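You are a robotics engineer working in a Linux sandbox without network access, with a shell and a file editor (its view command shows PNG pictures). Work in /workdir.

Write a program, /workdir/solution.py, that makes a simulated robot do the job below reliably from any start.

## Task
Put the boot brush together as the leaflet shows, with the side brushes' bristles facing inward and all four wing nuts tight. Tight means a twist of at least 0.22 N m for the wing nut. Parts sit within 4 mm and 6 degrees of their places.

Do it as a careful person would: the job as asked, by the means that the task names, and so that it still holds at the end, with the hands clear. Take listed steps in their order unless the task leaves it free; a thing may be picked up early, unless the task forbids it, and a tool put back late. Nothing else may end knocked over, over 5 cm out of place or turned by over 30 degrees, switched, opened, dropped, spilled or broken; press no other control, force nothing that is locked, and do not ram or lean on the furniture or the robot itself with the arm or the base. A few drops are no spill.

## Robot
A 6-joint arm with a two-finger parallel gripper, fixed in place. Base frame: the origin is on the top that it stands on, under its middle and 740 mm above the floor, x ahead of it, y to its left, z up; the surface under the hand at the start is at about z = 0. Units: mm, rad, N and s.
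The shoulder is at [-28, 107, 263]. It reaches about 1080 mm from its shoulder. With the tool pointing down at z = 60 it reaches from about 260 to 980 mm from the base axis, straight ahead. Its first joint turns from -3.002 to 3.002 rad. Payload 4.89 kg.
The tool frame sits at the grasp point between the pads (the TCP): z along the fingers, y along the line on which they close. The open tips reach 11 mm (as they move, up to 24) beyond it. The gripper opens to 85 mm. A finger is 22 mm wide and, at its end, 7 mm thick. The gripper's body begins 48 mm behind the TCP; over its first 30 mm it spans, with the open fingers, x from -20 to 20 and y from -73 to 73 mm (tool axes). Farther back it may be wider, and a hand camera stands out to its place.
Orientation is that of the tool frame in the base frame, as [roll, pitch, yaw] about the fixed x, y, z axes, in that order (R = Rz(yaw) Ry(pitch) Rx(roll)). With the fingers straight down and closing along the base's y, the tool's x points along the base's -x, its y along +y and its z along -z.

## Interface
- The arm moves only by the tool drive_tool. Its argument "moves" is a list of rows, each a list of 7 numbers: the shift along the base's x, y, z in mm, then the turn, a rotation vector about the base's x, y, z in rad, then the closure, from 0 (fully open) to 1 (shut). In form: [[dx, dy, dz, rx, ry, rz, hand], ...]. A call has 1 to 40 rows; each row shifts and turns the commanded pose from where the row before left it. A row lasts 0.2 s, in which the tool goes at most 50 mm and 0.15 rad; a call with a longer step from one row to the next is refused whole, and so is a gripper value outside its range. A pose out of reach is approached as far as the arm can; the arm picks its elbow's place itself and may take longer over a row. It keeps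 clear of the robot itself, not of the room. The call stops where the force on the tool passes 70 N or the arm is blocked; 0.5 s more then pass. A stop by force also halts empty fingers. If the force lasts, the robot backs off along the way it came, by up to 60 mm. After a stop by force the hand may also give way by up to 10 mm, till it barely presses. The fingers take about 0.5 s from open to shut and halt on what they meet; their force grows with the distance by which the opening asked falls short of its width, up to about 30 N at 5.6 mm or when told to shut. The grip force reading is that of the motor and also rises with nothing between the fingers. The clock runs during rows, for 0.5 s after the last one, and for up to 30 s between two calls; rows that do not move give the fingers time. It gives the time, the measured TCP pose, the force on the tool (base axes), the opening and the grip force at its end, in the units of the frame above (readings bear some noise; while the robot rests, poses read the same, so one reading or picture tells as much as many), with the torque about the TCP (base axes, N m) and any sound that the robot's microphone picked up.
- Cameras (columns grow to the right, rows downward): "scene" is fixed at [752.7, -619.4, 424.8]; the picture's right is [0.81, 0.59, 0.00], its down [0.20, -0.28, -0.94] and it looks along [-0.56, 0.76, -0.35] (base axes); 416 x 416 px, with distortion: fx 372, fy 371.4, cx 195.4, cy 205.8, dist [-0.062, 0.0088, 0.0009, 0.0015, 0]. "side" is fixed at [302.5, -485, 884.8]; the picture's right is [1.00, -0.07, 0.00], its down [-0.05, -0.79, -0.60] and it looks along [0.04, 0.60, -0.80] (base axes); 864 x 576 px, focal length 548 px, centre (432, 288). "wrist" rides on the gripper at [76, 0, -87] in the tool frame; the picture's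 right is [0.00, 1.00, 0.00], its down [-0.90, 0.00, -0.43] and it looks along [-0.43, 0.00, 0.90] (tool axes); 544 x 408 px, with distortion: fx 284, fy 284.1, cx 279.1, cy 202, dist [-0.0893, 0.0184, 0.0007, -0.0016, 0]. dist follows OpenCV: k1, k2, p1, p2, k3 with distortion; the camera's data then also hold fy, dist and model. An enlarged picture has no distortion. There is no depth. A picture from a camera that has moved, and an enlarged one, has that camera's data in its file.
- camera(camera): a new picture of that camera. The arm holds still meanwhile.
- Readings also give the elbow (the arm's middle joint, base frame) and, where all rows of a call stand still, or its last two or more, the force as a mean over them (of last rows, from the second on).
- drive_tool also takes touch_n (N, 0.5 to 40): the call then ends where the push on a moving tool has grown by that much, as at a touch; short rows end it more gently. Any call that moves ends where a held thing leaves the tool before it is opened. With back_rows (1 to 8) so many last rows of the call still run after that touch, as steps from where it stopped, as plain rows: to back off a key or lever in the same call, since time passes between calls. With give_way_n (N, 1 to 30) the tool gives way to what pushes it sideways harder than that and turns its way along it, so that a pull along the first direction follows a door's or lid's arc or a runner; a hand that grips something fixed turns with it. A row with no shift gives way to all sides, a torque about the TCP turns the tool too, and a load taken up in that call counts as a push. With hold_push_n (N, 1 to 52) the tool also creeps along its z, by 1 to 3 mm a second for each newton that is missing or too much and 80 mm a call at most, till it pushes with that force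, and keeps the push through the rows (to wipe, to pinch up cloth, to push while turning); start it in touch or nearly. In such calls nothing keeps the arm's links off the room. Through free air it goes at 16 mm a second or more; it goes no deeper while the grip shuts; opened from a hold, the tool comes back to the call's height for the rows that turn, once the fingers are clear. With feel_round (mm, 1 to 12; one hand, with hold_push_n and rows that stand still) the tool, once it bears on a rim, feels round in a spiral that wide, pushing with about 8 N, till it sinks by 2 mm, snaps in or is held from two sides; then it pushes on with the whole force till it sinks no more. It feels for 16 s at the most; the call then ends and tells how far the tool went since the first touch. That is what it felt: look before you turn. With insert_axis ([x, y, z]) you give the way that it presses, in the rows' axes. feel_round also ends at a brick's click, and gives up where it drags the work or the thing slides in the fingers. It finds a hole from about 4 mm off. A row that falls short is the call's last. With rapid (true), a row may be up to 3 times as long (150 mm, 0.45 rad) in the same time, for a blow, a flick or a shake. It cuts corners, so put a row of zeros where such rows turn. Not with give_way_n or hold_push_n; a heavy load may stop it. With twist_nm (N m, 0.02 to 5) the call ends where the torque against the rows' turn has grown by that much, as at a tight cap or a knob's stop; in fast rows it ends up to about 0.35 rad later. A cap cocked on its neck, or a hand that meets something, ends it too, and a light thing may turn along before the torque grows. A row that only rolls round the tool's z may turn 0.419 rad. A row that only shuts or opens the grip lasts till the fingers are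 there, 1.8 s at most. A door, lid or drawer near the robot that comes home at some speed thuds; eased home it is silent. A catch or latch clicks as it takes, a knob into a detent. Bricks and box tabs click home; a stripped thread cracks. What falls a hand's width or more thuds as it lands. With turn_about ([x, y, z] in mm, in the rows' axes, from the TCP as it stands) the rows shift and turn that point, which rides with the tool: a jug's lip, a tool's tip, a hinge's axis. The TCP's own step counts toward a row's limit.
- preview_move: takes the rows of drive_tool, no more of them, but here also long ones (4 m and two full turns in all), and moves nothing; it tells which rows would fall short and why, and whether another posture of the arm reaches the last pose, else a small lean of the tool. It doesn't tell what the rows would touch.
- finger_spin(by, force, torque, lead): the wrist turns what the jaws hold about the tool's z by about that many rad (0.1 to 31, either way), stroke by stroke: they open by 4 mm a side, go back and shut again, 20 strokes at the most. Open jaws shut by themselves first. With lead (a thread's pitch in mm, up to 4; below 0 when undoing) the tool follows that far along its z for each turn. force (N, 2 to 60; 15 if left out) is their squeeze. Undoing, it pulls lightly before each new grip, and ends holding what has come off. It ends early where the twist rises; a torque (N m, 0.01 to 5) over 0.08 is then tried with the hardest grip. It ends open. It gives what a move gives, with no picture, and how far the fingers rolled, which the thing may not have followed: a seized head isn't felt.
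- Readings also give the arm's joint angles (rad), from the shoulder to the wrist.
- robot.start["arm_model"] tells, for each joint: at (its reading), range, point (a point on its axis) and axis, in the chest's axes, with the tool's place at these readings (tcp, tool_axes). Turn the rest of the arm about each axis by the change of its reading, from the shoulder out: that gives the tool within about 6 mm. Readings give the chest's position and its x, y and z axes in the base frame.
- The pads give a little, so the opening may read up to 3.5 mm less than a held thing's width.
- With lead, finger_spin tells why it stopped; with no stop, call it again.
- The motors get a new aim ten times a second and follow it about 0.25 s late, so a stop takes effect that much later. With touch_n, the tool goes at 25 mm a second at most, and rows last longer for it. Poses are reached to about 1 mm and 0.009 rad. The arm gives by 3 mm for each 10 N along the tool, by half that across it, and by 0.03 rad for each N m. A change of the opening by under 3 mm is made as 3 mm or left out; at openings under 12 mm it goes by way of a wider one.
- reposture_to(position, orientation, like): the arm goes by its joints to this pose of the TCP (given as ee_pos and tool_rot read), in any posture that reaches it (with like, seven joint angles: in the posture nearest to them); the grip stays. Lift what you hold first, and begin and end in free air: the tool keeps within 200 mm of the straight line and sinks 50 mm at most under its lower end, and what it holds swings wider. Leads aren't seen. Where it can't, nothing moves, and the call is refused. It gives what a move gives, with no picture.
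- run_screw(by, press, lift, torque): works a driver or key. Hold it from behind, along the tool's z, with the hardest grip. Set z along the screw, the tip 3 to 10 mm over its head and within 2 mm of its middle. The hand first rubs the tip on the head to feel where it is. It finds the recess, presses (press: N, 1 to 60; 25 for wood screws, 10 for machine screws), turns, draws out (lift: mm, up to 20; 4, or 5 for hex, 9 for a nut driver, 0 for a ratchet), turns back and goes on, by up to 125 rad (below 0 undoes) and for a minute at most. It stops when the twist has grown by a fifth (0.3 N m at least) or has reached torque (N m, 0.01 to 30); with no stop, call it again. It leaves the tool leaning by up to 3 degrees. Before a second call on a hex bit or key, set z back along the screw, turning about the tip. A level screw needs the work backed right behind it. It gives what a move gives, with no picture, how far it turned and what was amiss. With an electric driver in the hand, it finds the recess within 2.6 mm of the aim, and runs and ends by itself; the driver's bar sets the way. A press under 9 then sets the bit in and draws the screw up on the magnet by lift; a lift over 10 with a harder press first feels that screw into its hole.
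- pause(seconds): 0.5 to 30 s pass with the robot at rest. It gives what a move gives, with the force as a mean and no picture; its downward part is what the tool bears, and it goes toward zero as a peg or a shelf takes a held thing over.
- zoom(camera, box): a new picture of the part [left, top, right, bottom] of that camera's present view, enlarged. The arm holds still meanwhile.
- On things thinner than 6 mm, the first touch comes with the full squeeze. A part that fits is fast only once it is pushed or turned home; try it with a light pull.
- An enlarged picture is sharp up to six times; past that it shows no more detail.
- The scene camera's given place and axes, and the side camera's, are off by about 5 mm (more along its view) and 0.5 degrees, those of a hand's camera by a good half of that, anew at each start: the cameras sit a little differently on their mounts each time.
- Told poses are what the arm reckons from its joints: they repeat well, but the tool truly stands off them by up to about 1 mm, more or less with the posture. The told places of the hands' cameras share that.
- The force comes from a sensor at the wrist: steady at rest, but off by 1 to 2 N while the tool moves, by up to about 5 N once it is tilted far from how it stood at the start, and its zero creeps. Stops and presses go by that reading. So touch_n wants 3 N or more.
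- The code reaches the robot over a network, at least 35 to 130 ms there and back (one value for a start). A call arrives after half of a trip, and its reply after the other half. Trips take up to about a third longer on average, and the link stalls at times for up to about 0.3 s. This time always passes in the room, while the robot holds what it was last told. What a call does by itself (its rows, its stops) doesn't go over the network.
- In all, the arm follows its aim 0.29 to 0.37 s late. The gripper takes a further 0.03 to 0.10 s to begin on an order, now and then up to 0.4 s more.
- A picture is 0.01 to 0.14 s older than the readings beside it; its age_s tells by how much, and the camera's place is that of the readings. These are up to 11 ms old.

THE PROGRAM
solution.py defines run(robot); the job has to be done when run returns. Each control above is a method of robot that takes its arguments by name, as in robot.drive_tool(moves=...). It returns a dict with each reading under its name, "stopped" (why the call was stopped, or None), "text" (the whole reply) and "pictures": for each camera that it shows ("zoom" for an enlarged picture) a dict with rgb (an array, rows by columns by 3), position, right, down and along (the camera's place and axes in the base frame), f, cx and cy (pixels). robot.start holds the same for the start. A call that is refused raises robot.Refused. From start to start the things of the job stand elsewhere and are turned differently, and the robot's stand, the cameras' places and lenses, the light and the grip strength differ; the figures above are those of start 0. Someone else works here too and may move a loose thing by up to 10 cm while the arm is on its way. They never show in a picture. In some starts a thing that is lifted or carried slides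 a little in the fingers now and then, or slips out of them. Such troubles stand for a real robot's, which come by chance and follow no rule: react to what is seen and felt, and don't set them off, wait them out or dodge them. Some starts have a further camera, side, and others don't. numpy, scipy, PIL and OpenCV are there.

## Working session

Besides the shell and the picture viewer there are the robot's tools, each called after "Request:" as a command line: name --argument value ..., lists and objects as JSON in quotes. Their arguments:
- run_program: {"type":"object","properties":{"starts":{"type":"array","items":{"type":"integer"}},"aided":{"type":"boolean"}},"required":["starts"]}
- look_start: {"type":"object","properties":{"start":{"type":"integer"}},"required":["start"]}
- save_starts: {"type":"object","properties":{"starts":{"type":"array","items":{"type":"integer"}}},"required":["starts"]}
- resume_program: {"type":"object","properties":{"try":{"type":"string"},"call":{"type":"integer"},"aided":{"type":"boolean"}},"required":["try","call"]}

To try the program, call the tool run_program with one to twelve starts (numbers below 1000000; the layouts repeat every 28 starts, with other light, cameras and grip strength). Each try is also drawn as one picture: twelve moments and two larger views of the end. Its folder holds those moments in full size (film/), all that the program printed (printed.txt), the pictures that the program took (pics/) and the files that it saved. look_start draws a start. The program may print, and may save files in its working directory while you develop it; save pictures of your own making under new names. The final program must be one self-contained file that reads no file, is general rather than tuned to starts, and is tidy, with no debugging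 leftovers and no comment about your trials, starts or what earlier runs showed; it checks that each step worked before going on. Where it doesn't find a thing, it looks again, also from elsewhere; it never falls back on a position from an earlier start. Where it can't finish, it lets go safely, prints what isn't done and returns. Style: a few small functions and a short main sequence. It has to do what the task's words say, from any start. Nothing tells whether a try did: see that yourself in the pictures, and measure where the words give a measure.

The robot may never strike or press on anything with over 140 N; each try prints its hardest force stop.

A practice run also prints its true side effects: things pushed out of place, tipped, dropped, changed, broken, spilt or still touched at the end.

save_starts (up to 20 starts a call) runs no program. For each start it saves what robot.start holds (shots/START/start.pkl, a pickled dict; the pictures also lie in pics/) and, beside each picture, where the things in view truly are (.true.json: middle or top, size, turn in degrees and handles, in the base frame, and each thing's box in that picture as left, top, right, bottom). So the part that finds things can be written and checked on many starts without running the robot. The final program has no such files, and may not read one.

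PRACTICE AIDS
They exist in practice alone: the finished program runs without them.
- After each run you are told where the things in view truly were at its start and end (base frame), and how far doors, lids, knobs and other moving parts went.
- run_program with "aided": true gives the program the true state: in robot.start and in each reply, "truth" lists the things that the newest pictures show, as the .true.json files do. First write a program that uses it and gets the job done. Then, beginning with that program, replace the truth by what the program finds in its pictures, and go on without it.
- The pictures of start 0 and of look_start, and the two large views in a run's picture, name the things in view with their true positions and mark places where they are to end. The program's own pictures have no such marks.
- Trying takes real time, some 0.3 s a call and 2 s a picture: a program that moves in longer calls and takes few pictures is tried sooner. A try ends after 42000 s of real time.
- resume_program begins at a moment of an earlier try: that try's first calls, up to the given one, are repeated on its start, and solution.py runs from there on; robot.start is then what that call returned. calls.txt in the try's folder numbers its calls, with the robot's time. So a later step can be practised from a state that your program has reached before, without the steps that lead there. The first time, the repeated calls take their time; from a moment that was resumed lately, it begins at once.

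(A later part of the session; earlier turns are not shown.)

```bash
cd /workdir && sed -n 1,520p solution.py
```

```text
"""Assembles the boot brush.

The hand camera finds every part by matching a model of its edges. Poses are 4 x 4 matrices in the base
frame; lengths are in mm, angles in rad. The plate's frame has x along its long side, y away from the
scraper pins and z = 0 at its underside.
"""
from functools import cache
from itertools import islice, product
from types import SimpleNamespace

import cv2
import numpy as np
from numpy import pi
from numpy.linalg import inv, norm
from scipy.spatial.transform import Rotation


# ---------------------------------------------------------------- geometry

def frame(x=0.0, y=0.0, z=0.0, yaw=0.0, pitch=0.0, roll=0.0):
    pose = np.eye(4)
    pose[:3, :3] = Rotation.from_euler("xyz", [roll, pitch, yaw]).as_matrix()
    pose[:3, 3] = x, y, z
    return pose


def nudge(change):
    """The pose for a shift and a rotation vector, or one for each row of them."""
    change = np.array(change, float)
    pose = np.tile(np.eye(4), (*change.shape[:-1], 1, 1))
    pose[..., :3, 3], pose[..., :3, :3] = change[..., :3], Rotation.from_rotvec(change[..., 3:]).as_matrix()
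    return pose


def apply(pose, points):
    return np.asarray(points, float) @ pose[:3, :3].T + pose[:3, 3]


def unit(vectors):
    return vectors / np.maximum(norm(vectors, axis=-1, keepdims=True), 1e-9)


def step_between(start, end):
    """Shift and rotation vector, in base axes, that lead from one pose to another."""
    turn = Rotation.from_matrix(end[:3, :3] @ start[:3, :3].T).as_rotvec()
    return np.r_[end[:3, 3] - start[:3, 3], turn]


def stepped(pose, step):
    moved = nudge(step) @ pose
    moved[:3, 3] = pose[:3, 3] + step[:3]
    return moved


def raised(pose, by):
    return frame(z=by) @ pose


def distance(first, second):
    return norm(first[:3, 3] - second[:3, 3])


def is_alike(first, second):
    return distance(first, second) < 4 and norm(step_between(first, second)[3:]) < 0.1


def tilt(pose):
    return np.arccos(np.clip(pose[2, 2], -1, 1))


def box(x, y, z):
    """A box between these bounds, as the matrix that maps the cube from -1 to 1 onto it."""
    bounds = np.array([x, y, z], float)
    return frame(*bounds.mean(1)) @ np.diag([*np.ptp(bounds, axis=1) / 2, 1])


def corners(boxes):
    return (boxes @ np.array(list(product((-1, 1), (-1, 1), (-1, 1), (1,)))).T)[:, :3].swapaxes(1, 2).reshape(-1, 3)


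def faces(block):
    planes = np.c_[np.vstack([np.eye(3), -np.eye(3)]), -np.ones(6)] @ inv(block)
    return planes / norm(planes[:, :3], axis=1, keepdims=True)


def clearance(first, second):
    """For each of the first boxes, its least gap to the second ones along a separating axis."""
    a, b = np.broadcast_arrays(first[:, None, :3].swapaxes(2, 3), second[None, :, :3].swapaxes(2, 3))
    crossed = np.cross(unit(a[:, :, :3, None]), unit(b[:, :, None, :3])).reshape(*a.shape[:2], 9, 3)
    axes = unit(np.concatenate([a[:, :, :3], b[:, :, :3], crossed + 1e-6], 2))
    spans = np.abs(axes @ np.concatenate([a[:, :, :3], b[:, :, :3], b[:, :, 3:] - a[:, :, 3:]], 2).swapaxes(2, 3))
    return (spans[..., 6] - spans[..., :6].sum(-1)).max(2).min(1)


# ---------------------------------------------------------------- models of the parts and the hand

BOARD_TOP = 9.0
PLATE_TOP = 8.0
BRISTLE_TOP = 46.0
STUD_TOP = 117.0
STUDS = list(product((-105, 105), (-33, 63)))
PINS = [(x, y, STUD_TOP) for x, y in STUDS] + [(-105, 15, 19), (105, 15, 19), (-60, -72.5, 33), (60, -72.5, 33)]
TABLE = box((-900, 1200), (-1200, 1200), (-200, 0))
BOARD = box((-387, 387), (-197, 117), (-50, 0))
DOWN = frame(pitch=pi)


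def circle(radius, x=0.0, y=0.0, sides=24):
    angles = np.arange(sides) * 2 * pi / sides
    return np.c_[x + radius * np.cos(angles), y + radius * np.sin(angles)]


def rectangle(length, width):
    return np.array([[1, 1], [-1, 1], [-1, -1], [1, -1]]) * [length / 2, width / 2]


class Shape:
    """A rigid thing: sampled edges to match, convex solids that hide edges, boxes to keep clear of, ways to rest.

    A row of `edges` holds a point, the tangent, the normals of the two faces, whether the edge shows
    only as an outline, and its weight.
    """

    def __init__(self, name, boxes, **facts):
        self.name, self.boxes = name, np.array(boxes)
        self.edges, self.hull, self.solids, self.rests = np.zeros((0, 14)), np.zeros((0, 3)), [], []
        vars(self).update(facts)

    def add_prism(self, polygon, low, high, weights, pose=np.eye(4), spacing=4.0, solid=True):
        """The weights are those of the top rim, the bottom rim and the upright outlines."""
        following = np.roll(polygon, -1, 0)
        normals = np.c_[unit(following - polygon)[:, ::-1] * [1, -1], np.zeros(len(polygon))] * solid
        up, rows = np.array([0, 0, 1]), []
        for a, b, normal, previous in zip(polygon, following, normals, np.roll(normals, 1, 0)):
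            lines = [((*a, high), (*b, high), up, normal, 0), ((*a, low), (*b, low), -up, normal, 0),
                     ((*a, low), (*a, high), previous, normal, 1)]
            for (start, end, first, second, outline), weight in zip(lines, weights):
                start, end = apply(pose, [start, end])
                count = max(1, round(norm(end - start) / spacing)) if weight else 0
                rows += [[*start + (end - start) * (k + 0.5) / count, *unit(end - start),
                          *pose[:3, :3] @ first, *pose[:3, :3] @ second, outline, weight] for k in range(count)]
        self.edges = np.vstack([self.edges, *rows])
        self.hull = np.vstack([self.hull, apply(pose, [(*point, z) for point in polygon for z in (low, high)])])
        if solid:
            sides = np.c_[normals, -(normals[:, :2] * polygon).sum(1)]
            self.solids.append(np.vstack([sides, [0, 0, 1, -high], [0, 0, -1, low]]) @ inv(pose))
        return self

    def grounded(self, pose):
        """The pose shifted so that the thing stands on z = 0, centred on the origin."""
        points = apply(pose, self.hull)
        return frame(*-(points.min(0) + points.max(0))[:2] / 2, -points[:, 2].min()) @ pose

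    def resting(self, turn, tips, width=None, tip_over=0.0):
        """A way to lie on a flat top, to be gripped along the top's y.

        `tips` are heights for the fingertips, `width` is the thing's width between them, and `tip_over`
        is a roll about the top's x after which the thing falls on toward upright.
        """
        pose = self.grounded(turn)
        return SimpleNamespace(pose=pose, tips=tips, width=width or np.ptp(apply(pose, self.hull)[:, 1]), tip_over=tip_over)


def make_bar(name, count, size, hole, rests, bristles=(), twin=np.eye(4)):
    """A bar along x with two upright holes; its frame lies on its underside, midway between them.

    `twin` turns a brush so that its body stays where it is and its bristles point the other way.
    """
    length, width, height = size
    body = box((-length / 2, length / 2), (-width / 2, width / 2), (0, height))
    bar = Shape(name, [body, *bristles], count=count, height=height, hole=hole, twin=twin)
    bar.add_prism(rectangle(length - 0.3, width - 0.3), 0.3, height - 0.2, (1, 0.3, 0.5))
    for x in (-hole, hole):
        bar.add_prism(circle(4.9, x, sides=16), 0, height, (1.5, 1.5, 0), solid=False)
    bar.solids += [faces(block) for block in bristles]
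    bar.hull = corners(bar.boxes)
    bar.rests = [bar.resting(frame(roll=roll), *facts) for roll, *facts in rests]
    return bar


def make_nut():
    """The wings spread along x; the frame lies on the underside of the hub."""
    nut = Shape("wing nut", [box((-8.3, 8.3), (-8.3, 8.3), (0, 12.5)), box((-20.3, 20.3), (-1.8, 1.8), (4.5, 20.5))],
                count=4, height=12.5, hole=0, twin=np.eye(4))
    nut.add_prism(circle(8.3, sides=36), 0.3, 12.2, (1, 1, 1), spacing=1.5)
    nut.add_prism(circle(4.4), 0, 12.5, (1, 1, 0), solid=False)
    wing = np.array([(8.3, 3), (13.7, 4.5), (20.3, 13), (20, 19.5), (17.65, 20.5), (13.7, 20.2), (8.3, 12.85)])
    for yaw in (0, pi):
        nut.add_prism(wing, -1.75, 1.75, (1, 1, 1), frame(yaw=yaw, roll=pi / 2), spacing=1.5)
    lying = [frame(roll=pi / 2) @ frame(yaw=spin) for spin in (-0.33, 0.33)]
    nut.rests = [nut.resting(np.eye(4), (3.5,)), *(nut.resting(turn, (1.5,)) for turn in (*lying, frame(roll=2.255)))]
    return nut


def make_plate():
    posts = [box((x - 4, x + 4), (y - 4, y + 4), (0, top)) for x, y, top in PINS]
    plate = Shape("plate", [box((-135, 135), (-87, 87), (0, PLATE_TOP)), *posts])
    plate.add_prism(rectangle(270, 174), 0, 6.3, (1, 0, 0), spacing=6)
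    for x, y, top in PINS:
        plate.add_prism(circle(3, x, y, 20), top - 1, top, (1, 0, 0))
        plate.add_prism(circle(3.9, x, y, 48), 6.6, top - 2, (0, 0, 1), spacing=6)
    return plate


def make_leaflet():
    panel = frame(y=-96, roll=-pi / 6) @ [box((-210, 210), (0, 150), (0, 306)), box((-210, 210), (-12, 150), (60, 306))]
    return Shape("leaflet", panel).add_prism(np.array([(-96, 0), (96, 0), (57, 265)]), -210, 210, (1, 1, 1),
                                             frame(yaw=pi / 2, roll=pi / 2), spacing=8)


PLATE = make_plate()
LEAFLET = make_leaflet()
SOLE = make_bar("sole brush", 3, (234, 36, 14), 105, [(0, (17, 24), 30), (1.69, (23,), None, -1.03), (pi, (26,), None, -0.9)],
                [box((-86, 86), (-15, 15), (14, 38))], frame(z=14, pitch=pi))
RAIL = make_bar("spacer rail", 2, (136, 28, 30), 48, [(0, (16, 24.5)), (pi / 2, (19,), None, -0.98)])
SIDE = make_bar("side brush", 2, (136, 24, 45), 48, [(0, (18, 29)), (pi / 2, (17,), None, -1.0), (-pi / 2, (36,), None, 0.9)],
                [box((-62, 62), (12, 42), (4, 41))], frame(yaw=pi))
TOP = make_bar("top bar", 2, (136, 28, 12), 48, [(0, (2.5,)), (pi / 2, (17,), None, -0.7)])
SCRAPER = make_bar("mud scraper bar", 1, (150, 16, 40), 60, [(0, (18, 26)), (pi / 2, (2.5,), None, -pi / 2)])
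NUT = make_nut()
STUD = Shape("stud", []).add_prism(circle(3), -1, 0, (1, 0, 0))
KINDS = (SOLE, RAIL, SIDE, TOP, SCRAPER, NUT)


def fingertip(gap):
    """How far the fingertips reach beyond the TCP at this opening."""
    return np.sqrt(57.5 ** 2 - (gap / 2 - 5.5) ** 2) - 33.3


def hand_boxes(gap):
    """The hand in the tool frame: the two pads first, then their links, the body and the camera."""
    pad, tip = gap / 2, fingertip(gap)
    finger = [box((-11, 11), (pad, pad + 7), (tip - 38, tip)), box((-8, 8), (pad + 7, pad + 13.5), (tip - 39, tip - 6)),
              box((-18, 18), (pad + 1, pad + 31), (tip - 66, tip - 34)), box((-20, 20), (0, 63 + pad / 4), (-86, -46))]
    fingers = [frame(yaw=yaw) @ block for block in finger for yaw in (0, pi)]
    return np.array([*fingers, box((-38, 38), (-42, 42), (-170, -76)), box((38, 100), (-20, 20), (-125, -78))])


# ---------------------------------------------------------------- vision

class View:
    """A picture of the hand camera. `mount` corrects the camera's told pose."""

    def __init__(self, picture, tool, gap, mount):
        self.picture, self.tool = picture, tool
        self.told = np.eye(4)
        self.told[:3] = np.c_[picture["right"], picture["down"], picture["along"], picture["position"]]
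        self.camera = self.told @ mount
        self.image = cv2.GaussianBlur(picture["rgb"].astype(np.float32), (0, 0), 0.7)
        self.hand = [faces(tool @ block) - [0, 0, 0, 2] for block in hand_boxes(gap)[:-1]]

    @property
    def eye(self):
        return self.camera[:3, 3]

    def project(self, points):
        lens, local = self.picture, apply(inv(self.camera), points)
        x, y = (np.clip(local[..., k] / np.maximum(local[..., 2], 1), -1.5, 1.5) for k in (0, 1))
        k1, k2, p1, p2, _ = lens.get("dist", np.zeros(5))
        r2 = x * x + y * y
        gain = 1 + k1 * r2 + k2 * r2 * r2
        x, y = x * gain + 2 * p1 * x * y + p2 * (r2 + 2 * x * x), y * gain + p1 * (r2 + 2 * y * y) + 2 * p2 * x * y
        return np.stack([lens["cx"] + lens["f"] * x, lens["cy"] + lens.get("fy", lens["f"]) * y], -1) - 0.5

    def shows(self, points, solids=()):
        pixels = self.project(points)
        inside = ((pixels > 3) & (pixels < np.array(self.image.shape[1::-1]) - 4)).all(-1)
        inside[inside] = ~hidden(points[inside], self.eye, [*self.hand, *solids])
        return inside

    def sample(self, pixels):
        return cv2.remap(self.image, pixels.astype(np.float32), None, cv2.INTER_LINEAR, borderMode=cv2.BORDER_REPLICATE)


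def hidden(points, eye, solids):
    covered = np.zeros(len(points), bool)
    for planes in solids:
        outside = points @ planes[:, :3].T + planes[:, 3] + 0.3
        rate = (eye - points) @ planes[:, :3].T + 1e-9
        enters, leaves = np.where(rate < 0, -outside / rate, 0), np.where(rate > 0, -outside / rate, 1)
        covered |= np.maximum(enters.max(1), 0) < np.minimum(leaves.min(1), 1)
    return covered


def solids_of(parts):
    return [planes @ inv(part.pose) for part in parts for planes in part.shape.solids]


def facing_edges(shape, eye):
    edges = shape.edges
    first, second = (((eye - edges[:, :3]) * edges[:, k:k + 3]).sum(1) > 0 for k in (6, 9))
    edges = edges[np.where(edges[:, 12] > 0, first != second, first | second)]
    return edges[~hidden(edges[:, :3], eye, shape.solids)]


def match_edges(view, shape, pose, reach, solids):
    """Pairs each visible model edge point with the clearest picture edge within `reach` mm across it."""
    edges = facing_edges(shape, apply(inv(pose), view.eye))
    points = apply(pose, edges[:, :3])
    pixels = view.project(points)
    along = view.project(points + 0.5 * edges[:, 3:6] @ pose[:3, :3].T) - pixels
    scale = view.picture["f"] / norm(points - view.eye, axis=1)
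    keep = view.shows(points, solids) & (norm(along, axis=1) > 0.15 * scale)
    if not keep.any():
        return None
    edges, pixels, along, scale = edges[keep], pixels[keep], unit(along[keep]), scale[keep]
    across = along[:, ::-1] * [1, -1]
    span = max(1.5, reach * np.median(scale))
    offsets = np.arange(-np.ceil(span) - 1, np.ceil(span) + 1.1, 0.5)
    aside = (along * np.clip(scale / 4, 0.7, 2)[:, None])[:, None]
    lanes = [view.sample(pixels[:, None] + offsets[:, None] * across[:, None] + k * aside) for k in (-1, 0, 1)]
    profile = sum(lanes) / 3
    level = profile.mean((1, 2))[:, None] + 25
    slope = norm(profile[:, 3:] - profile[:, :-3], axis=2) / level
    clutter = norm(lanes[2] - lanes[0], axis=2)[:, 3:-2] / level
    before, peak, after, offsets = slope[:, :-2], slope[:, 1:-1], slope[:, 2:], offsets[1:-4] + 0.75
    clear = np.maximum(peak - 0.7 * clutter, 0)
    strength = clear ** 2 / (clear ** 2 + 0.06 ** 2) * (peak >= before) * (peak > after)
    best = np.arange(len(edges)), (strength * peak ** 0.3 * np.exp(-(offsets / span) ** 2)).argmax(1)
    between = np.clip((before - after) / np.minimum(before - 2 * peak + after, -1e-9), -1, 1)[best] / 4
    return SimpleNamespace(view=view, points=edges[:, :3], across=across, scale=scale, weight=edges[:, 13], share=keep.mean(),
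                           target=pixels + (offsets[best[1]] + between)[:, None] * across, strength=strength[best])


def fit(views, shape, guess, spread, reach=4.0, others=(), pivot=None, mount=None):
    """Moves the shape onto the edges in the views; given a mount, corrects that as well.

    `spread` tells how far it may shift along and turn about the axes of the pivot, or else its own.
    Returns the pose, the share of its edges and of its ends that were found, how many whole sights of it the views
    make, and the mount.
    """
    pivot = guess if pivot is None else pivot
    spread = np.array(spread if mount is None else [*spread, 3, 3, 3, 0.006, 0.006, 0.006], float)
    change, solids = np.zeros(len(spread)), solids_of(others)

    def posed(change):
        for view in views if mount is not None else ():
            view.camera = view.told @ mount @ nudge(change[6:])
        return pivot @ nudge(change[:6]) @ inv(pivot) @ guess

    def misfit(change):
        pose = posed(change)
        return np.concatenate([((m.view.project(apply(pose, m.points)) - m.target) * m.across).sum(1) / m.scale
                               for m in matches])

    for reach in np.geomspace(reach, 0.5, 4 + int(2 * np.log(reach))):
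        matches = [m for view in views if (m := match_edges(view, shape, posed(change), reach, solids))]
        if sum(len(m.points) for m in matches) < 12:
            return SimpleNamespace(pose=guess, quality=0.0, ends=0.0, sightings=0.0, mount=mount)
        weight, strength, scale = (np.concatenate([vars(m)[key] for m in matches]) for key in ("weight", "strength", "scale"))
        noise, error = np.hypot(0.12, 0.4 / scale), misfit(change)
        slopes = np.stack([(misfit(change + probe) - error) / 1e-4 for probe in np.eye(len(spread)) * 1e-4], 1)
        step = np.zeros(len(spread))
        for _ in range(6):
            trust = weight * strength / (1 + ((error + slopes @ step) / np.maximum(reach / 2, 2 * noise)) ** 2) ** 2
            pull = slopes.T * trust / (4 * noise) ** 2
            step = np.linalg.solve(pull @ slopes + np.diag(spread ** -2), -pull @ error - change / spread ** 2)
        change = change + step
    found = strength * np.exp(-((error + slopes @ step) / (3 * noise)) ** 2)
    along = np.concatenate([abs(m.points[:, 0]) for m in matches])
    return SimpleNamespace(pose=posed(change), quality=np.average(found, weights=weight),
                           ends=found[along > along.max() - 1].mean(), sightings=sum(m.share for m in matches),
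                           mount=None if mount is None else mount @ nudge(change[6:]))


class EdgeMap:
    """What several views show of an area, seen from straight above at a range of heights."""

    def __init__(self, views, area, size, cell=2.0):
        self.views, self.area, self.cell, self.layer = views, area, cell, cache(self.directions)
        self.x, self.y = np.meshgrid(*(np.arange(-length / 2, length / 2, cell) for length in size))

    def directions(self, height):
        """Edge directions at this height, as doubled angles in complex numbers."""
        grid = apply(self.area, np.dstack([self.x, self.y, 0 * self.x + height]))
        total, weights = np.zeros(self.x.shape, np.complex64), np.zeros(self.x.shape, np.float32)
        for view in self.views:
            coarse = grid[::4, ::4]
            shown = view.shows(coarse.reshape(-1, 3)).reshape(coarse.shape[:2]).astype(np.uint8)
            left, top, width, depth = 4 * np.array(cv2.boundingRect(shown))
            window = np.s_[top:top + depth, left:left + width]
            if min(width, depth) > 8:
                steep = (cv2.erode(shown, None) * unit(view.eye - coarse)[..., 2] ** 6).astype(np.float32)
                weight = cv2.resize(steep, self.x.shape[::-1])[window]
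                down, right = np.gradient(np.log(view.sample(view.project(grid[window])) + 25), axis=(0, 1))
                doubled = ((right + 1j * down) ** 2).sum(2)
                total[window] += weight * doubled / (abs(doubled) + 0.05 ** 2)
                weights[window] += weight
        return total / (weights + 0.03)

    def candidates(self, shape, rest):
        """Poses, best first, at which both halves of the shape's upper outline find edges."""
        edges = facing_edges(shape, apply(inv(rest), [0, 0, 1e5]))
        points, tangents = apply(rest, edges[:, :3]), edges[:, 3:6] @ rest[:3, :3].T
        level = 3 * np.bincount((points[:, 2] / 3 + 0.5).astype(int)).argmax()
        keep = (abs(points[:, 2] - level) < 10) & (abs(tangents[:, 2]) < 0.8)
        spots, normals = ((v[:, 0] + 1j * v[:, 1])[keep] for v in (points / self.cell, 1j * unit(tangents[:, :2])))
        upper = spots.imag > spots.imag.mean()
        layers = np.array([self.layer(level + rise) for rise in (-9, -6, -3, 0, 3)])
        field, half = np.take_along_axis(layers, abs(layers).argmax(0)[None], 0)[0], int(abs(spots).max()) + 2
        field = np.pad(np.dstack([field.real, field.imag]).astype(np.float32), ((half, half), (half, half), (0, 0)))
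        field = cv2.GaussianBlur(field, (0, 0), 0.6)

        def score(yaw, chosen):
            turned, template = spots[chosen] * np.exp(1j * yaw) + half * (1 + 1j), np.zeros((2 * half + 1,) * 2, complex)
            np.add.at(template, (turned.imag.round().astype(int), turned.real.round().astype(int)),
                      (normals[chosen] * np.exp(1j * yaw)) ** 2 / len(turned))
            return cv2.matchTemplate(field, np.dstack([template.real, template.imag]).astype(np.float32), cv2.TM_CCORR)

        best, yaws = np.zeros(self.x.shape, np.float32), np.zeros(self.x.shape)
        for yaw in np.arange(0, 2 * pi if tilt(rest) else pi, min(0.15, 1.6 / half)):
            scores = np.minimum(score(yaw, upper), score(yaw, ~upper))
            yaws[scores > best] = yaw
            best = np.maximum(best, scores)
        peaks = map(tuple, np.argwhere((best == cv2.dilate(best, np.ones((9, 9)))) & (best > 0.2)))
        return [self.area @ frame(self.x[at], self.y[at], 0, yaws[at]) @ rest for at in sorted(peaks, key=lambda at: -best[at])]


class EdgeVolume:
    """An edge map's layers as one block, emptied inside the known boxes, to find things at any height and slope."""

    def __init__(self, edge_map, known):
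        self.area, self.random = edge_map.area, np.random.default_rng(0)
        self.cell = np.array([edge_map.cell, edge_map.cell, 3])
        self.origin = [edge_map.x[0, 0], edge_map.y[0, 0], 0] - self.cell
        self.field = np.zeros((*np.add(edge_map.x.T.shape, 2), 59), np.complex64)
        for level in range(1, 58):
            layer = self.field[..., level]
            layer[1:-1, 1:-1] = edge_map.directions(3 * level - 3).T
            cells = np.argwhere(abs(layer) > 0.15)
            points = apply(self.area, self.origin + np.insert(cells, 2, level, 1) * self.cell)
            for planes in map(faces, known):
                layer[tuple(cells[(points @ planes[:, :3].T + planes[:, 3] < 2).all(1)].T)] = 0
        self.clear = np.argwhere(abs(self.field) > 0.5)

    def score(self, poses, points, tangents):
        turns = poses[..., :3, :3].swapaxes(-1, -2)
        cells = ((points @ turns + poses[..., None, :3, 3] - self.origin) / self.cell + 0.5).astype(int)
        values = self.field[tuple(np.moveaxis(cells.clip(0, np.array(self.field.shape) - 1), -1, 0))]
        return -(values * (tangents @ turns @ [1, -1j, 0]) ** 2).real.mean(-1)

    def trials(self, points, tangents, count):
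        """Random poses, each of which lays one of the points along a clear edge."""
        cells, which = self.random.choice(self.clear, count), self.random.integers(len(points), size=count)
        yaws = np.angle(-self.field[tuple(cells.T)]) / 2 - np.angle(tangents[which] @ [1, 1j, 0]) + pi * (np.arange(count) % 2)
        poses = nudge(np.outer(yaws, np.eye(6)[5])) @ nudge(self.random.normal(size=(count, 6)) * [0, 0, 0, 0.3, 0.2, 0.03])
        poses[:, :3, 3] = self.origin + cells * self.cell - (poses[:, :3, :3] @ points[which, :, None])[..., 0]
        return poses

    def candidates(self, shape, rest):
        """Distinct poses, best first: the best of many trials climb in ever smaller steps."""
        edges = facing_edges(shape, apply(inv(rest), [0, 0, 1e5]))
        edges = edges[::len(edges) // 70 + 1]
        rest = frame(*-apply(rest, edges[:, :3]).mean(0)) @ rest
        model = apply(rest, edges[:, :3]), edges[:, 3:6] @ rest[:3, :3].T
        length, width, _ = np.ptp(model[0], axis=0)
        batches = (self.trials(*model, 4000) for _ in range(60))
        poses = np.concatenate([batch[np.argsort(-self.score(batch, *model))[:20]] for batch in batches])
        for scale in np.geomspace(1, 0.2, 12):
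            steps = self.random.normal(size=(30, 6)) * (self.random.random((30, 6)) < 0.35)
            steps = nudge([np.zeros(6), *steps * scale * [length / 8, 3, 7, 10 / width, 25 / length, 8 / length]])
            scores = np.array([self.score(poses @ step, *model) for step in steps]).T
            poses = poses @ steps[scores.argmax(1)]
        best = []
        for pose in poses[np.argsort(-scores.max(1))]:
            if all(distance(pose, other) > length / 4 for other in best):
                best.append(pose)
        return [self.area @ pose @ rest for pose in best]


# ---------------------------------------------------------------- the arm

SHOULDER = np.array([60.0, 0.0, 263.0])
ROBOT_BODY = np.array([box((-120, 152), (-210, 135), (0, 100)), box((-5, 125), (-65, 65), (0, 330))])
NORMAL, FLIPPED = 1, -1


class Setback(Exception):
    """A step did not work; a fresh attempt may."""


def arm_state(tool, posture):
    """The six joint angles for this tool pose, and a frame at the wrist whose x leads to the fourth joint."""
    axis = tool[:3, 2]
    wrist = tool[:3, 3] - 242 * axis - SHOULDER
    swing = np.arctan2(wrist[1], wrist[0]) - np.arcsin(min(1, 134 / norm(wrist[:2])))
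    ahead, left, up = frame(yaw=swing)[:3, :3].T
    link = posture * unit(np.cross(left, axis))
    out, rise = (wrist + 100 * link) @ ahead, (wrist + 100 * link) @ up
    span = np.clip(np.hypot(out, rise), 40, 816.9)
    elbow = np.arccos((span ** 2 - 425 ** 2 - 392 ** 2) / (2 * 425 * 392))
    lift = np.arctan2(out, rise) - np.arccos((425 ** 2 + span ** 2 - 392 ** 2) / (2 * 425 * span))
    bend = (lift + elbow - np.arctan2(link @ up, -link @ ahead) + 1.4) % (2 * pi) - 1.4
    roll = np.arctan2(np.cross(link, tool[:3, 0]) @ axis, link @ tool[:3, 0])
    joint = np.eye(4)
    joint[:3] = np.c_[link, left, np.cross(link, left), wrist + SHOULDER]
    return np.array([swing, lift, elbow, bend, posture * np.arccos(axis @ left), roll]), joint


def in_reach(tool, posture):
    (swing, lift, elbow, bend, wrist, roll), joint = arm_state(tool, posture)
    meets_pole = swing > 0.55 and lift < -0.22
    return (abs(swing) < 2.9 and -1 < lift < 1.9 and 0.3 < elbow < 2.75 and -1.13 < bend < 4.7 and 0.25 < abs(wrist) < 2.9
            and abs(roll) < 3.02 and norm((joint[:3, 3] - SHOULDER)[:2]) > 150 and not meets_pole)


def wrist_boxes(tool, posture):
    return np.array([tool @ box((-42, 42), (-42, 42), (-290, -170)),
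                     arm_state(tool, posture)[1] @ box((55, 145), (-180, 50), (-45, 45))])


def straight(start, end, stride=40.0):
    step = step_between(start, end)
    count = int(max(norm(step[:3]) / stride, norm(step[3:]) / 0.13)) + 1
    return [stepped(start, step * k / count) for k in range(1, count + 1)]


def arc(start, end, posture, inward):
    """A swing about the first joint, drawn inward on its way, that turns the last joint within its range."""
    change = arm_state(end, posture)[0] - arm_state(start, posture)[0]
```

```bash
cd /workdir && sed -n 520,1000p solution.py
```

```text
    change = arm_state(end, posture)[0] - arm_state(start, posture)[0]
    spin = change[0] - change[5]
    rest = step_between(start, frame(yaw=-spin) @ end)[3:]
    first, last = (np.array([np.arctan2(y, x), np.hypot(x, y), z]) for x, y, z in (p[:3, 3] - SHOULDER for p in (start, end)))
    length = norm((last - first) * [max(first[1], last[1]), 1, 1]) + pi * abs(inward)
    count, path = int(max(length / 40, (abs(spin) + norm(rest)) / 0.13)) + 1, []
    for share in np.arange(1, count + 1) / count:
        angle, radius, height = first + (last - first) * share - [0, inward * np.sin(pi * share), 0]
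        path.append(frame(yaw=spin * share) @ nudge([0, 0, 0, *rest * share]) @ start)
        path[-1][:3, 3] = SHOULDER + [radius * np.cos(angle), radius * np.sin(angle), height]
    return path


class Arm:
    """The robot's controls in terms of poses. `aim` is the commanded pose, `pose` the measured one."""

    def __init__(self, robot):
        self.robot, self.opening = robot, 85.0
        self.read(robot.start)
        self.aim = self.pose

    def read(self, reply):
        self.pose = frame(*reply["ee_pos"], *reply["tool_rot"][::-1])
        self.posture = NORMAL if reply["joint angles"][5] > 0 else FLIPPED
        self.gap, self.twist, self.stopped = reply["finger_gap"], reply["wrist_torque"][2], reply["stopped"]
        return reply

    def rows(self, path):
        closure = float(np.clip(1 - self.opening / 85, 0, 1))
        return [[*step_between(start, end).tolist(), closure] for start, end in zip([self.aim, *path], path)]

    def can_follow(self, path):
        path = path[::-(len(path) // 40 + 1)][::-1]
        return "every row is in reach" in self.robot.preview_move(moves=self.rows(path))["text"]

    def follow(self, path, **stops):
        """Drives along the path; tells whether it came to the end."""
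        for begin in range(0, len(path), 40):
            piece = path[begin:begin + 40]
            reply = self.read(self.robot.drive_tool(moves=self.rows(piece), **stops))
            self.aim = piece[-1]
            if self.stopped or "out of reach" in reply["text"]:
                self.aim = self.pose
                return False
        return True

    def run(self, path, **stops):
        if not self.follow(path, **stops):
            raise Setback(f"a move ended early ({self.stopped or 'out of reach'})")

    def move(self, goal, **stops):
        self.run(straight(self.aim, goal), **stops)

    def feel(self, goal, force, pace=2):
        """Moves slowly toward the goal, and creeps the last bit; tells whether it met something on the way."""
        path = straight(self.aim, goal, 1.5)
        return not self.follow(path[-9::-pace][::-1] + path[-8:], touch_n=force)

    def settle(self, goal, lever=20.0, within=0.4):
        """Corrects the aim until the measured pose is true to the goal at `lever` mm from the TCP."""
        self.move(goal)
        for _ in range(6):
            error = step_between(self.pose, goal)
            if norm(error[:2]) + lever * max(0, abs(error[5]) - 0.003) < within and abs(error[2]) < 1:
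                return
            self.move(stepped(self.aim, 0.7 * error))

    def grip(self, opening):
        self.opening = opening
        self.follow([self.aim])
        return self.gap

    def close(self):
        """Shuts the fingers in short steps, so that nothing is flicked away."""
        while self.opening > 16 and self.gap < self.opening + 2:
            self.grip(self.opening - 4.5)
        return self.grip(0)

    def roll(self, angle, sink=0.0, stride=0.4, **stops):
        """Turns the tool about its own z, clockwise from above, while it sinks; tells whether it came to the end."""
        count = int(abs(angle) / stride) + 1
        return self.follow([self.aim @ frame(z=sink * k / count, yaw=angle * k / count) for k in range(1, count + 1)], **stops)

    def flip(self):
        angles = np.insert(arm_state(self.aim, -self.posture)[0], 2, 0)
        self.read(self.robot.reposture_to(position=self.aim[:3, 3].tolist(), like=angles.tolist(),
                                          orientation=Rotation.from_matrix(self.aim[:3, :3]).as_euler("xyz").tolist()))


# ---------------------------------------------------------------- knowing the bench and moving over it

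HAND_MARGINS = np.array([0, 0, 0, 0, 2, 2, 3, 3, 4, 4, 10, 10])


class Part:
    def __init__(self, shape, pose):
        self.shape, self.pose, self.places_tried = shape, pose, []

    @property
    def boxes(self):
        return self.pose @ self.shape.boxes

    @property
    def middle(self):
        return corners(self.boxes).mean(0)

    @property
    def bottom(self):
        return apply(self.pose, self.shape.hull)[:, 2].min()

    @property
    def rest(self):
        return max(self.shape.rests, key=lambda rest: rest.pose[2, :3] @ self.pose[2, :3])

    @property
    def is_upright(self):
        return self.rest is self.shape.rests[0]

    @property
    def shows_clearly(self):
        """Upright bars show more of their edges than nuts and fallen bars do."""
        return self.is_upright and self.shape is not NUT


class Bench:
    """Where everything is believed to be, and the looks and moves that keep clear of it."""

    def __init__(self, robot):
        self.arm, self.mount = Arm(robot), np.eye(4)
        self.board = self.plate = self.leaflet = self.held = None
        self.loose, self.fitted, self.doubtful, self.failed_looks, self.failed_picks = [], [], [], [], []
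        self.lens = self.look()

    def things(self, without=None):
        return [part for part in (self.plate, self.leaflet, *self.fitted, *self.loose) if part not in (None, without)]

    def obstacles(self, without=None):
        floor = [raised(TABLE, -1.5)]
        if self.plate:
            floor.append(raised(self.board @ BOARD, -1.5))
        if not self.leaflet:
            floor.append(box((-900, 1200), (-1200, 1200), (0, 150)))
        return np.concatenate([floor, *(part.boxes for part in self.things(without))])

    def room(self, tool, gap, posture, obstacles):
        """How far hand and wrist stay from the obstacles and the robot's body, beyond their own margins."""
        boxes = np.concatenate([tool @ hand_boxes(gap), wrist_boxes(tool, posture)])
        return min((clearance(boxes, obstacles) - HAND_MARGINS).min(), clearance(boxes, ROBOT_BODY).min() - 8)

    def is_open_air(self, tool, posture, obstacles):
        if self.room(tool, self.arm.opening, posture, obstacles) < 10:
            return False
        held = self.held
        return not held or clearance(tool @ inv(held.grasp) @ held.shape.boxes, np.r_[obstacles, ROBOT_BODY]).min() > 12

    def route(self, goal):
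        """Up, across and down to the goal, as low as is clear; None if there is no such way."""
        arm, obstacles = self.arm, self.obstacles(self.held)
        radial = unit((arm.aim[:3, 3] - SHOULDER)[:2])
        for outward, inward, height in product((0, 80, -60), (0, 60, 130, -80), (110, 150, 180, 210, 250, 300, 380)):
            up, over = (raised(pose, max(0, height - pose[2, 3])) for pose in (frame(*outward * radial) @ arm.aim, goal))
            rise, across = straight(arm.aim, up), arc(up, over, arm.posture, inward)
            exposed = rise[0 if outward else -1:] + across
            if (all(in_reach(pose, arm.posture) for pose in across[::-1])
                    and all(self.is_open_air(pose, arm.posture, obstacles) for pose in exposed[::-1])
                    and arm.can_follow(path := rise + across + straight(over, goal))):
                return path
        return None

    def go(self, goal):
        """Travels to the goal; tells whether there was a way."""
        if path := self.route(goal):
            self.arm.run(path)
        return bool(path)

    def adopt(self, posture):
        """Changes the wrist's posture, in free air well away from the leaflet; tells whether that worked."""
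        x, y = (self.plate.pose[:3, 3] - SHOULDER)[:2]
        beside = frame(*SHOULDER[:2], yaw=max(np.arctan2(y, x) - 0.8, -0.8))
        if posture != self.arm.posture and any(self.go(beside @ frame(340, 0, 250, yaw) @ DOWN) for yaw in (pi / 2, -pi / 2)):
            self.arm.flip()
        return posture == self.arm.posture

    def move_plate(self, pose):
        pose = frame(*pose[:2, 3], BOARD_TOP, heading_of(pose))
        for part in self.fitted:
            part.pose = pose @ inv(self.plate.pose) @ part.pose
        self.plate.pose = pose

    def look(self, at=None, zoom=1):
        """A picture of the hand camera, if need be enlarged around a point."""
        arm = self.arm
        if zoom == 1:
            return View(arm.robot.camera(camera="wrist")["pictures"]["wrist"], arm.pose, arm.gap, self.mount)
        size = np.array(self.lens.image.shape[1::-1])
        middle = self.lens.project(apply(self.lens.tool @ inv(arm.pose), at))
        corner = np.clip(middle - size / zoom / 2, 0, size - size / zoom)
        reply = arm.robot.zoom(camera="wrist", box=np.r_[corner, corner + size / zoom].astype(int).tolist())
        return View(reply["pictures"]["zoom"], arm.pose, arm.gap, self.mount)

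    def view_from_above(self, point, away, heading, period=pi):
        """Brings the camera over a point, as near to the heading and as straight above as the arm allows."""
        choices = sorted(product(np.arange(-4, 4) * pi / 4, (0.18, 0, 0.35, -0.2, 0.55, -0.4)),
                         key=lambda c: abs(np.sin(c[0] * pi / period)) + 2.5 * abs(c[1] - 0.18))
        goals = [frame(*point, heading + turn, lean) @ frame(x=60 - 0.18 * away, z=away) @ DOWN for turn, lean in choices]
        for posture in (self.arm.posture, -self.arm.posture):
            obstacles = self.obstacles()
            usable = (goal for goal in goals if in_reach(goal, posture) and self.is_open_air(goal, posture, obstacles))
            if any(self.adopt(posture) and self.go(goal) for goal in islice(usable, 6)):
                return


def find_plate(bench):
    """Finds the plate from high up, then fits it and the hand camera's mount to views from all sides."""
    arm = bench.arm
    arm.move(raised(arm.aim, max(0, 380 - arm.aim[2, 3])))
    for turn in (0.2, -0.4, 0.8, -1.0, 1.4):
        arm.run(arc(arm.aim, frame(yaw=turn) @ frame(410, 0, 460, 0, 0.3) @ DOWN, arm.posture, 0))
        views = [bench.look()]
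        found = EdgeMap(views, frame(yaw=turn) @ frame(400, 0, BOARD_TOP + 3), (560, 900)).candidates(PLATE, np.eye(4))
        fits = [fit(views, PLATE, pose @ frame(z=-3, yaw=yaw), (10, 10, 3, 0.01, 0.01, 0.1), 8)
                for pose in found[:3] for yaw in (0, pi)]
        if fits and (best := max(fits, key=lambda f: f.quality)).quality > 0.55:
            break
    else:
        raise Setback("the plate is not to be seen")
    bench.board = frame(*best.pose[:2, 3], BOARD_TOP, heading_of(best.pose))
    bench.plate = Part(PLATE, bench.board)
    return views


def heading_of(pose):
    return np.arctan2(pose[1, 0], pose[0, 0])


def find_leaflet(bench, views):
    guesses = [bench.plate.pose @ frame(x, y, -BOARD_TOP) for x in range(-140, 200, 20) for y in (226, 242)]
    best = max((fit(views, LEAFLET, guess, (20, 15, 1, 0.001, 0.001, 0.06), 12) for guess in guesses), key=lambda f: f.quality)
    if best.quality < 0.5:
        best.pose = bench.plate.pose @ frame(0, 225, -BOARD_TOP) @ np.diag([2.0, 1, 1, 1])
    bench.leaflet = Part(LEAFLET, best.pose)


def calibrate(bench, views):
    plate = bench.plate
    for turn, x in ((pi / 2, 0), (0, -40), (-pi / 2, 0), (pi, 40)):
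        bench.view_from_above(apply(plate.pose, [x, 0, 0]), 240, heading_of(plate.pose) + turn, 2 * pi)
        views = [*views, bench.look()]
    result = fit(views, PLATE, plate.pose, (12, 12, 0.3, 0.001, 0.001, 0.02), 28, mount=bench.mount)
    if result.quality < 0.55:
        raise Setback("the plate does not match its pictures")
    bench.move_plate(result.pose)
    bench.board, bench.mount, bench.lens = plate.pose, result.mount, views[-1]


def with_bristles_seen(views, shape, pose, others):
    """Of a pose and its twin, the one that could rest so and has the bristles in free space where the pictures are black."""
    def credit(part):
        points = apply(part.boxes[-1], list(product(np.linspace(-0.8, 0.8, 7), repeat=3)))
        body, votes = [faces(part.boxes[0])], [[0.3]]
        for view in views:
            black = view.sample(view.project(points)[None])[0].mean(1) < 0.5 * np.median(view.image[::8, ::8])
            votes.append(np.where(hidden(points, view.eye, body), 0.3, black)[view.shows(points)])
        buried = clearance(part.boxes[-1:], np.concatenate([[TABLE], *(other.boxes for other in others)])).min() < -7
        return np.concatenate(votes).mean() - buried - 1.5 * tilt(part.pose @ inv(part.rest.pose))

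    pose = pose @ frame(yaw=pi * (pose[2, 1] < -0.5))
    return max(Part(shape, pose), Part(shape, pose @ shape.twin), key=credit)


def fit_loose(views, shape, guess, others=(), reach=7.0):
    """Fits a part with the slope that was guessed, unless the pictures clearly show another.

    A fallen bar hides its holes, so its ends have to tell it from a mere strip between two edges.
    """
    pivot = frame(*Part(shape, guess).middle)
    level = fit(views, shape, guess, (10, 10, 6, 0.002, 0.002, 0.2), reach, others, pivot)
    tilted = fit(views, shape, level.pose, (10, 10, 6, 0.15, 0.15, 0.2), reach, others, pivot)
    best = tilted if tilted.quality > level.quality + 0.06 else level
    part = with_bristles_seen(views, shape, best.pose, others)
    quality = best.quality if shape is NUT or part.is_upright else min(best.quality, best.ends + 0.1)
    return quality * min(1, best.sightings / 1.2), part


def could_lie_so(bench, part, others):
    """Whether the part touches the table, the board, the plate or a bar, without lying deep in anything."""
    others = [other for other in others if other not in (part, bench.plate, bench.leaflet)]
    ground = [TABLE, bench.board @ BOARD, bench.plate.boxes[0]]
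    gaps = clearance(np.concatenate([ground, *(other.boxes for other in others if other.shape is not NUT)]), part.boxes)
    return (-7 < gaps.min() < 7 and clearance(ROBOT_BODY, frame(*part.middle)[None]).min() > 8
            and all(clearance(part.boxes, other.boxes).min() > -3 for other in others if other.shape is NUT))


def list_loose(bench, found):
    """Keeps the best fits, as many of each kind as there are, that leave room for one another; the rest count as doubtful."""
    def merit(item):
        quality, part = item
        missed = sum(distance(part.pose, pose) < 20 for pose in bench.failed_looks)
        return quality - 0.05 * missed - max(0, clearance((bench.board @ BOARD)[None], part.boxes)[0]) / 600

    bench.loose, bench.doubtful = [], []
    for quality, part in sorted(found, key=merit, reverse=True):
        known = [other for other in bench.things() if other.shape is part.shape]
        if could_lie_so(bench, part, bench.things()):
            if len(known) < part.shape.count and quality > (0.55 if part.shows_clearly else 0.4):
                bench.loose.append(part)
            elif all(distance(part.pose, other.pose) > 35 for other in known + bench.doubtful if other.shape is part.shape):
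                bench.doubtful.append(part)


def measure_plate(bench, views, elsewhere=()):
    """Follows the plate, which may have been shifted a little, or moved to one of the poses given."""
    plate, others = bench.plate.pose, [part for part in (bench.held, *bench.fitted) if part]
    guesses = [(plate, shift) for shift in (1.5, 4, 8)]
    guesses += [(pose @ frame(yaw=pi * (pose[:, 0] @ plate[:, 0] < 0)), 4) for pose in elsewhere]
    result = max((fit(views, PLATE, guess, (shift, shift, 0.2, 0.0005, 0.0005, shift / 300), 1.7 * shift, others)
                  for guess, shift in guesses), key=lambda f: f.quality)
    if result.quality < 0.4:
        raise Setback("the plate has moved")
    bench.move_plate(result.pose)


def look_over(bench, area, spots, period, zooms=(1,)):
    """Views of spots in the area's frame, each given with a distance and a heading."""
    views = []
    for *spot, away, heading in spots:
        bench.view_from_above(apply(area, spot), away, heading_of(area) + heading, period)
        views += [bench.look(apply(area, spot), zoom) for zoom in zooms]
    return views


def find_resting(bench, edge_map, shape, may_have_fallen):
    """Fits of parts that rest on the table or the board; none if all of the kind are fitted."""
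    if shape.count == sum(part.shape is shape for part in bench.fitted):
        return []
    rests = shape.rests if may_have_fallen else shape.rests[:1]
    return [fit_loose(edge_map.views, shape, guess, bench.fitted)
            for rest in rests for guess in edge_map.candidates(shape, rest.pose)[:shape.count + 10]]


def survey(bench, lost=None, seats=()):
    """Looks over the whole table and lists the loose parts; one of the lost kind may lie anyhow, or be on a seat."""
    spots = ((-290, 90), (-290, -70), (-290, -230), (0, -150), (0, 30), (290, 90), (290, -70), (290, -230), (270, -360))
    pairs = look_over(bench, bench.board, [(x, y, 20, 290, pi / 2) for x, y in spots], pi, (1, 2))
    views, enlarged, area, size = pairs[::2], pairs[1::2], bench.board @ frame(0, -100), (960, 720)
    measure_plate(bench, views, EdgeMap(views, bench.plate.pose, (480, 400)).candidates(PLATE, np.eye(4))[:2])
    if lost:
        views += look_over(bench, bench.plate.pose, [(x, 1.5 * y - 8, 90, 160, np.sign(-y) * pi / 2) for x, y in STUDS], 2 * pi)
    edge_map = EdgeMap(views, area, size)
    found = [item for shape in KINDS for item in find_resting(bench, edge_map, shape, shape in (NUT, lost))]
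    found += find_resting(bench, EdgeMap(enlarged, area, size, 1.3), NUT, True)
    list_loose(bench, found)
    if lost:
        known = np.concatenate([part.boxes for part in bench.things() if part.shape is not lost or part in bench.fitted])
        volume = EdgeVolume(EdgeMap(views, raised(area, -BOARD_TOP), size, 2.5), known)
        guesses = [raised(bench.plate.pose @ seat, rise) for seat in seats for rise in (0, 6)]
        guesses += [guess for rest in lost.rests for guess in volume.candidates(lost, rest.pose)[:15]]
        list_loose(bench, found + [fit_loose(views, lost, guess, bench.fitted, 4) for guess in guesses])
    return views


# ---------------------------------------------------------------- picking up and putting down

def locate(bench, part, views):
    """The best pose of a part around its place, or None; a nut that fits none of its rests may lean on something."""
    shape, others, found = part.shape, bench.things(part), []
    size, cell = (100, 1.0) if shape is NUT else (340, 2.0)
    edge_map = EdgeMap(views, frame(*part.middle[:2], part.bottom + 3), (size, size), cell)
    leaning = [NUT.grounded(frame(roll=roll / 2) @ frame(yaw=0.4 * spin)) for roll in range(1, 6) for spin in range(-3, 4)]
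    for attitudes, count in (([rest.pose for rest in shape.rests], 3), (leaning, 1)):
        guesses = [part.pose, *(raised(guess, -3) for turn in attitudes for guess in edge_map.candidates(shape, turn)[:count])]
        found += [fit_loose(views, shape, guess, others, 4) for guess in guesses]
        possible = (item for item in found if could_lie_so(bench, item[1], others))
        quality, best = max(possible, key=lambda item: item[0], default=(0, part))
        if shape is not NUT or quality > 0.6:
            break
    return best.pose if quality > (0.55 if best.shows_clearly else 0.45) else None


def inspect(bench, part):
    """Measures a part in two close views and corrects the list of loose parts; tells whether it is there."""
    views, heading = [], heading_of(part.pose)
    for sign in (-1, 1):
        if part.shape is NUT:
            bench.view_from_above(part.middle + apply(frame(yaw=heading), [0, sign * 70, 0]), 120, heading)
            views.append(bench.look(part.middle, 3))
        else:
            bench.view_from_above(part.middle + apply(frame(yaw=heading), [sign * 40, sign * 20, 0]), 150, heading + pi / 2)
            views.append(bench.look())
    bench.loose, bench.doubtful = ([other for other in parts if other is not part] for parts in (bench.loose, bench.doubtful))
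    if (pose := locate(bench, part, views)) is None:
        bench.failed_looks.append(part.pose)
        return False
    part.pose = pose
    bench.loose.append(part)
    return True


def grasps_of(shape, rests, leans):
    """Tool poses in the frame of a part that rests in such a way, each with the width gripped, best first."""
    grasps, offsets = [], np.arange(-5, 6) / 7 if shape.hole else [0]
    for rest in rests:
        for offset, turn, lean, tip in product(offsets, (0, pi), leans, rest.tips):
            tips = frame(offset * shape.hole, 0, tip + 11 * abs(np.sin(lean)), turn, lean)
            cost = abs(offset) + 1.5 * abs(lean) + (tip - rest.tips[0]) / 30 + rest.width / 100
            grasps.append((cost, inv(rest.pose) @ tips @ frame(z=fingertip(rest.width)) @ DOWN, rest.width))
    return [(grasp, width) for _, grasp, width in sorted(grasps, key=lambda item: item[0])]


def way_in(tool, rise):
    """The tool pose from which the open fingers come to a thing: down square to their closing line, or level if that is steep."""
    closing, fingers = tool[:3, 1], tool[:3, 2]
    return frame(*rise * unit([0, 0, 1] - closing[2] * closing if abs(closing[2]) < 0.75 else fingers * [-1, -1, 0])) @ tool


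def worth_trying(bench, part, grasps):
    """Untried grasps, then those that failed once; each failure close by calls for more room beside the other loose parts."""
    neighbours = np.concatenate([ROBOT_BODY, *(other.boxes for other in bench.loose if other is not part)])
    by_failures = [[], []]
    for grasp, width in grasps:
        tool = part.pose @ grasp
        close_by = [failed for failed in bench.failed_picks if distance(tool, failed) < 25]
        failures = sum(is_alike(tool, failed) for failed in close_by)
        if failures < 2 and clearance(tool @ hand_boxes(width + 6), neighbours).min() > 4 * len(close_by):
            by_failures[failures].append((grasp, width))
    return by_failures[0] + by_failures[1]


def approach(bench, part, grasps, targets, most_roll=pi):
    """Chooses a grasp and a target at which the hand fits, and brings it near; returns the target or None."""
    arm, obstacles, grasps = bench.arm, bench.obstacles(part), worth_trying(bench, part, grasps)
    for (play, least), posture in product(((8, 1.5), (5, 0.5), (3, -0.5)), (arm.posture, -arm.posture)):
        def usable(tool, gaps, least):
            return (all(in_reach(way_in(tool, rise), posture) for rise in (0, 60, max(60, 200 - tool[2, 3])))
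                    and all(bench.room(way_in(tool, rise), gap, posture, obstacles) > least
                            for rise, gap in zip((0, 0, 25, 50), gaps[:1] + gaps[1:] * 3)))

        def first_target(grasp, width):
            return next((target for target in targets if arm_state(target @ grasp, posture)[0][5] < most_roll
                         and usable(target @ grasp, (width, width + 4), 0)), None)

        plans = ((grasp, width, first_target(grasp, width)) for grasp, width in grasps
                 if usable(part.pose @ grasp, (width, width + 2 * play), least))
        for grasp, width, target in islice((plan for plan in plans if plan[2] is not None), 5):
            if not bench.adopt(posture):
                break
            arm.grip(width + 2 * play)
            pick, place = part.pose @ grasp, target @ grasp
            up, over = (raised(tool, max(0, 190 - tool[2, 3])) for tool in (pick, place))
            route = bench.route(way_in(pick, 50))
            if route and arm.can_follow([*route, pick, up, *arc(up, over, posture, 0), *straight(over, place)]):
                arm.run(route)
                part.grasp, part.width = grasp, width
                return target
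    return None


def lift(bench, tool):
    """Lifts the held part; one that reaches under the slab of the robot's stand is first drawn out by the shortest way."""
    arm, part, low = bench.arm, bench.held, raised(tool, 12)
    if clearance(part.boxes, ROBOT_BODY).min() < 5:
        obstacles = bench.obstacles(part)
        for length, turn in product(range(8, 81, 4), range(8)):
            shift = frame(length * np.cos(turn * pi / 4), length * np.sin(turn * pi / 4))
            boxes = raised(shift @ part.boxes, 12)
            if (clearance(boxes, ROBOT_BODY).min() > 10 and clearance(boxes, obstacles).min() > 3
                    and in_reach(shift @ low, arm.posture) and bench.room(shift @ low, arm.gap, arm.posture, obstacles) > 0):
                arm.move(low)
                arm.move(shift @ low, touch_n=15)
                tool = shift @ tool
                break
    arm.move(way_in(tool, 50))


def pick_up(bench, part, slack=3.0, deeper=0.0):
    """From the pose above it: a last look, then feels down, grips and lifts."""
    arm, shape = bench.arm, part.shape
    view = bench.look(part.middle, 3 if shape is NUT else 1)
    result = fit([view], shape, part.pose, (1.5, 1.5, 0.01, 0.002, 0.002, 0.03), 2.5, bench.things(part), frame(*part.middle))
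    if result.quality < (0.5 if part.shows_clearly else 0.4):
        raise Setback(f"the {shape.name} has moved")
```

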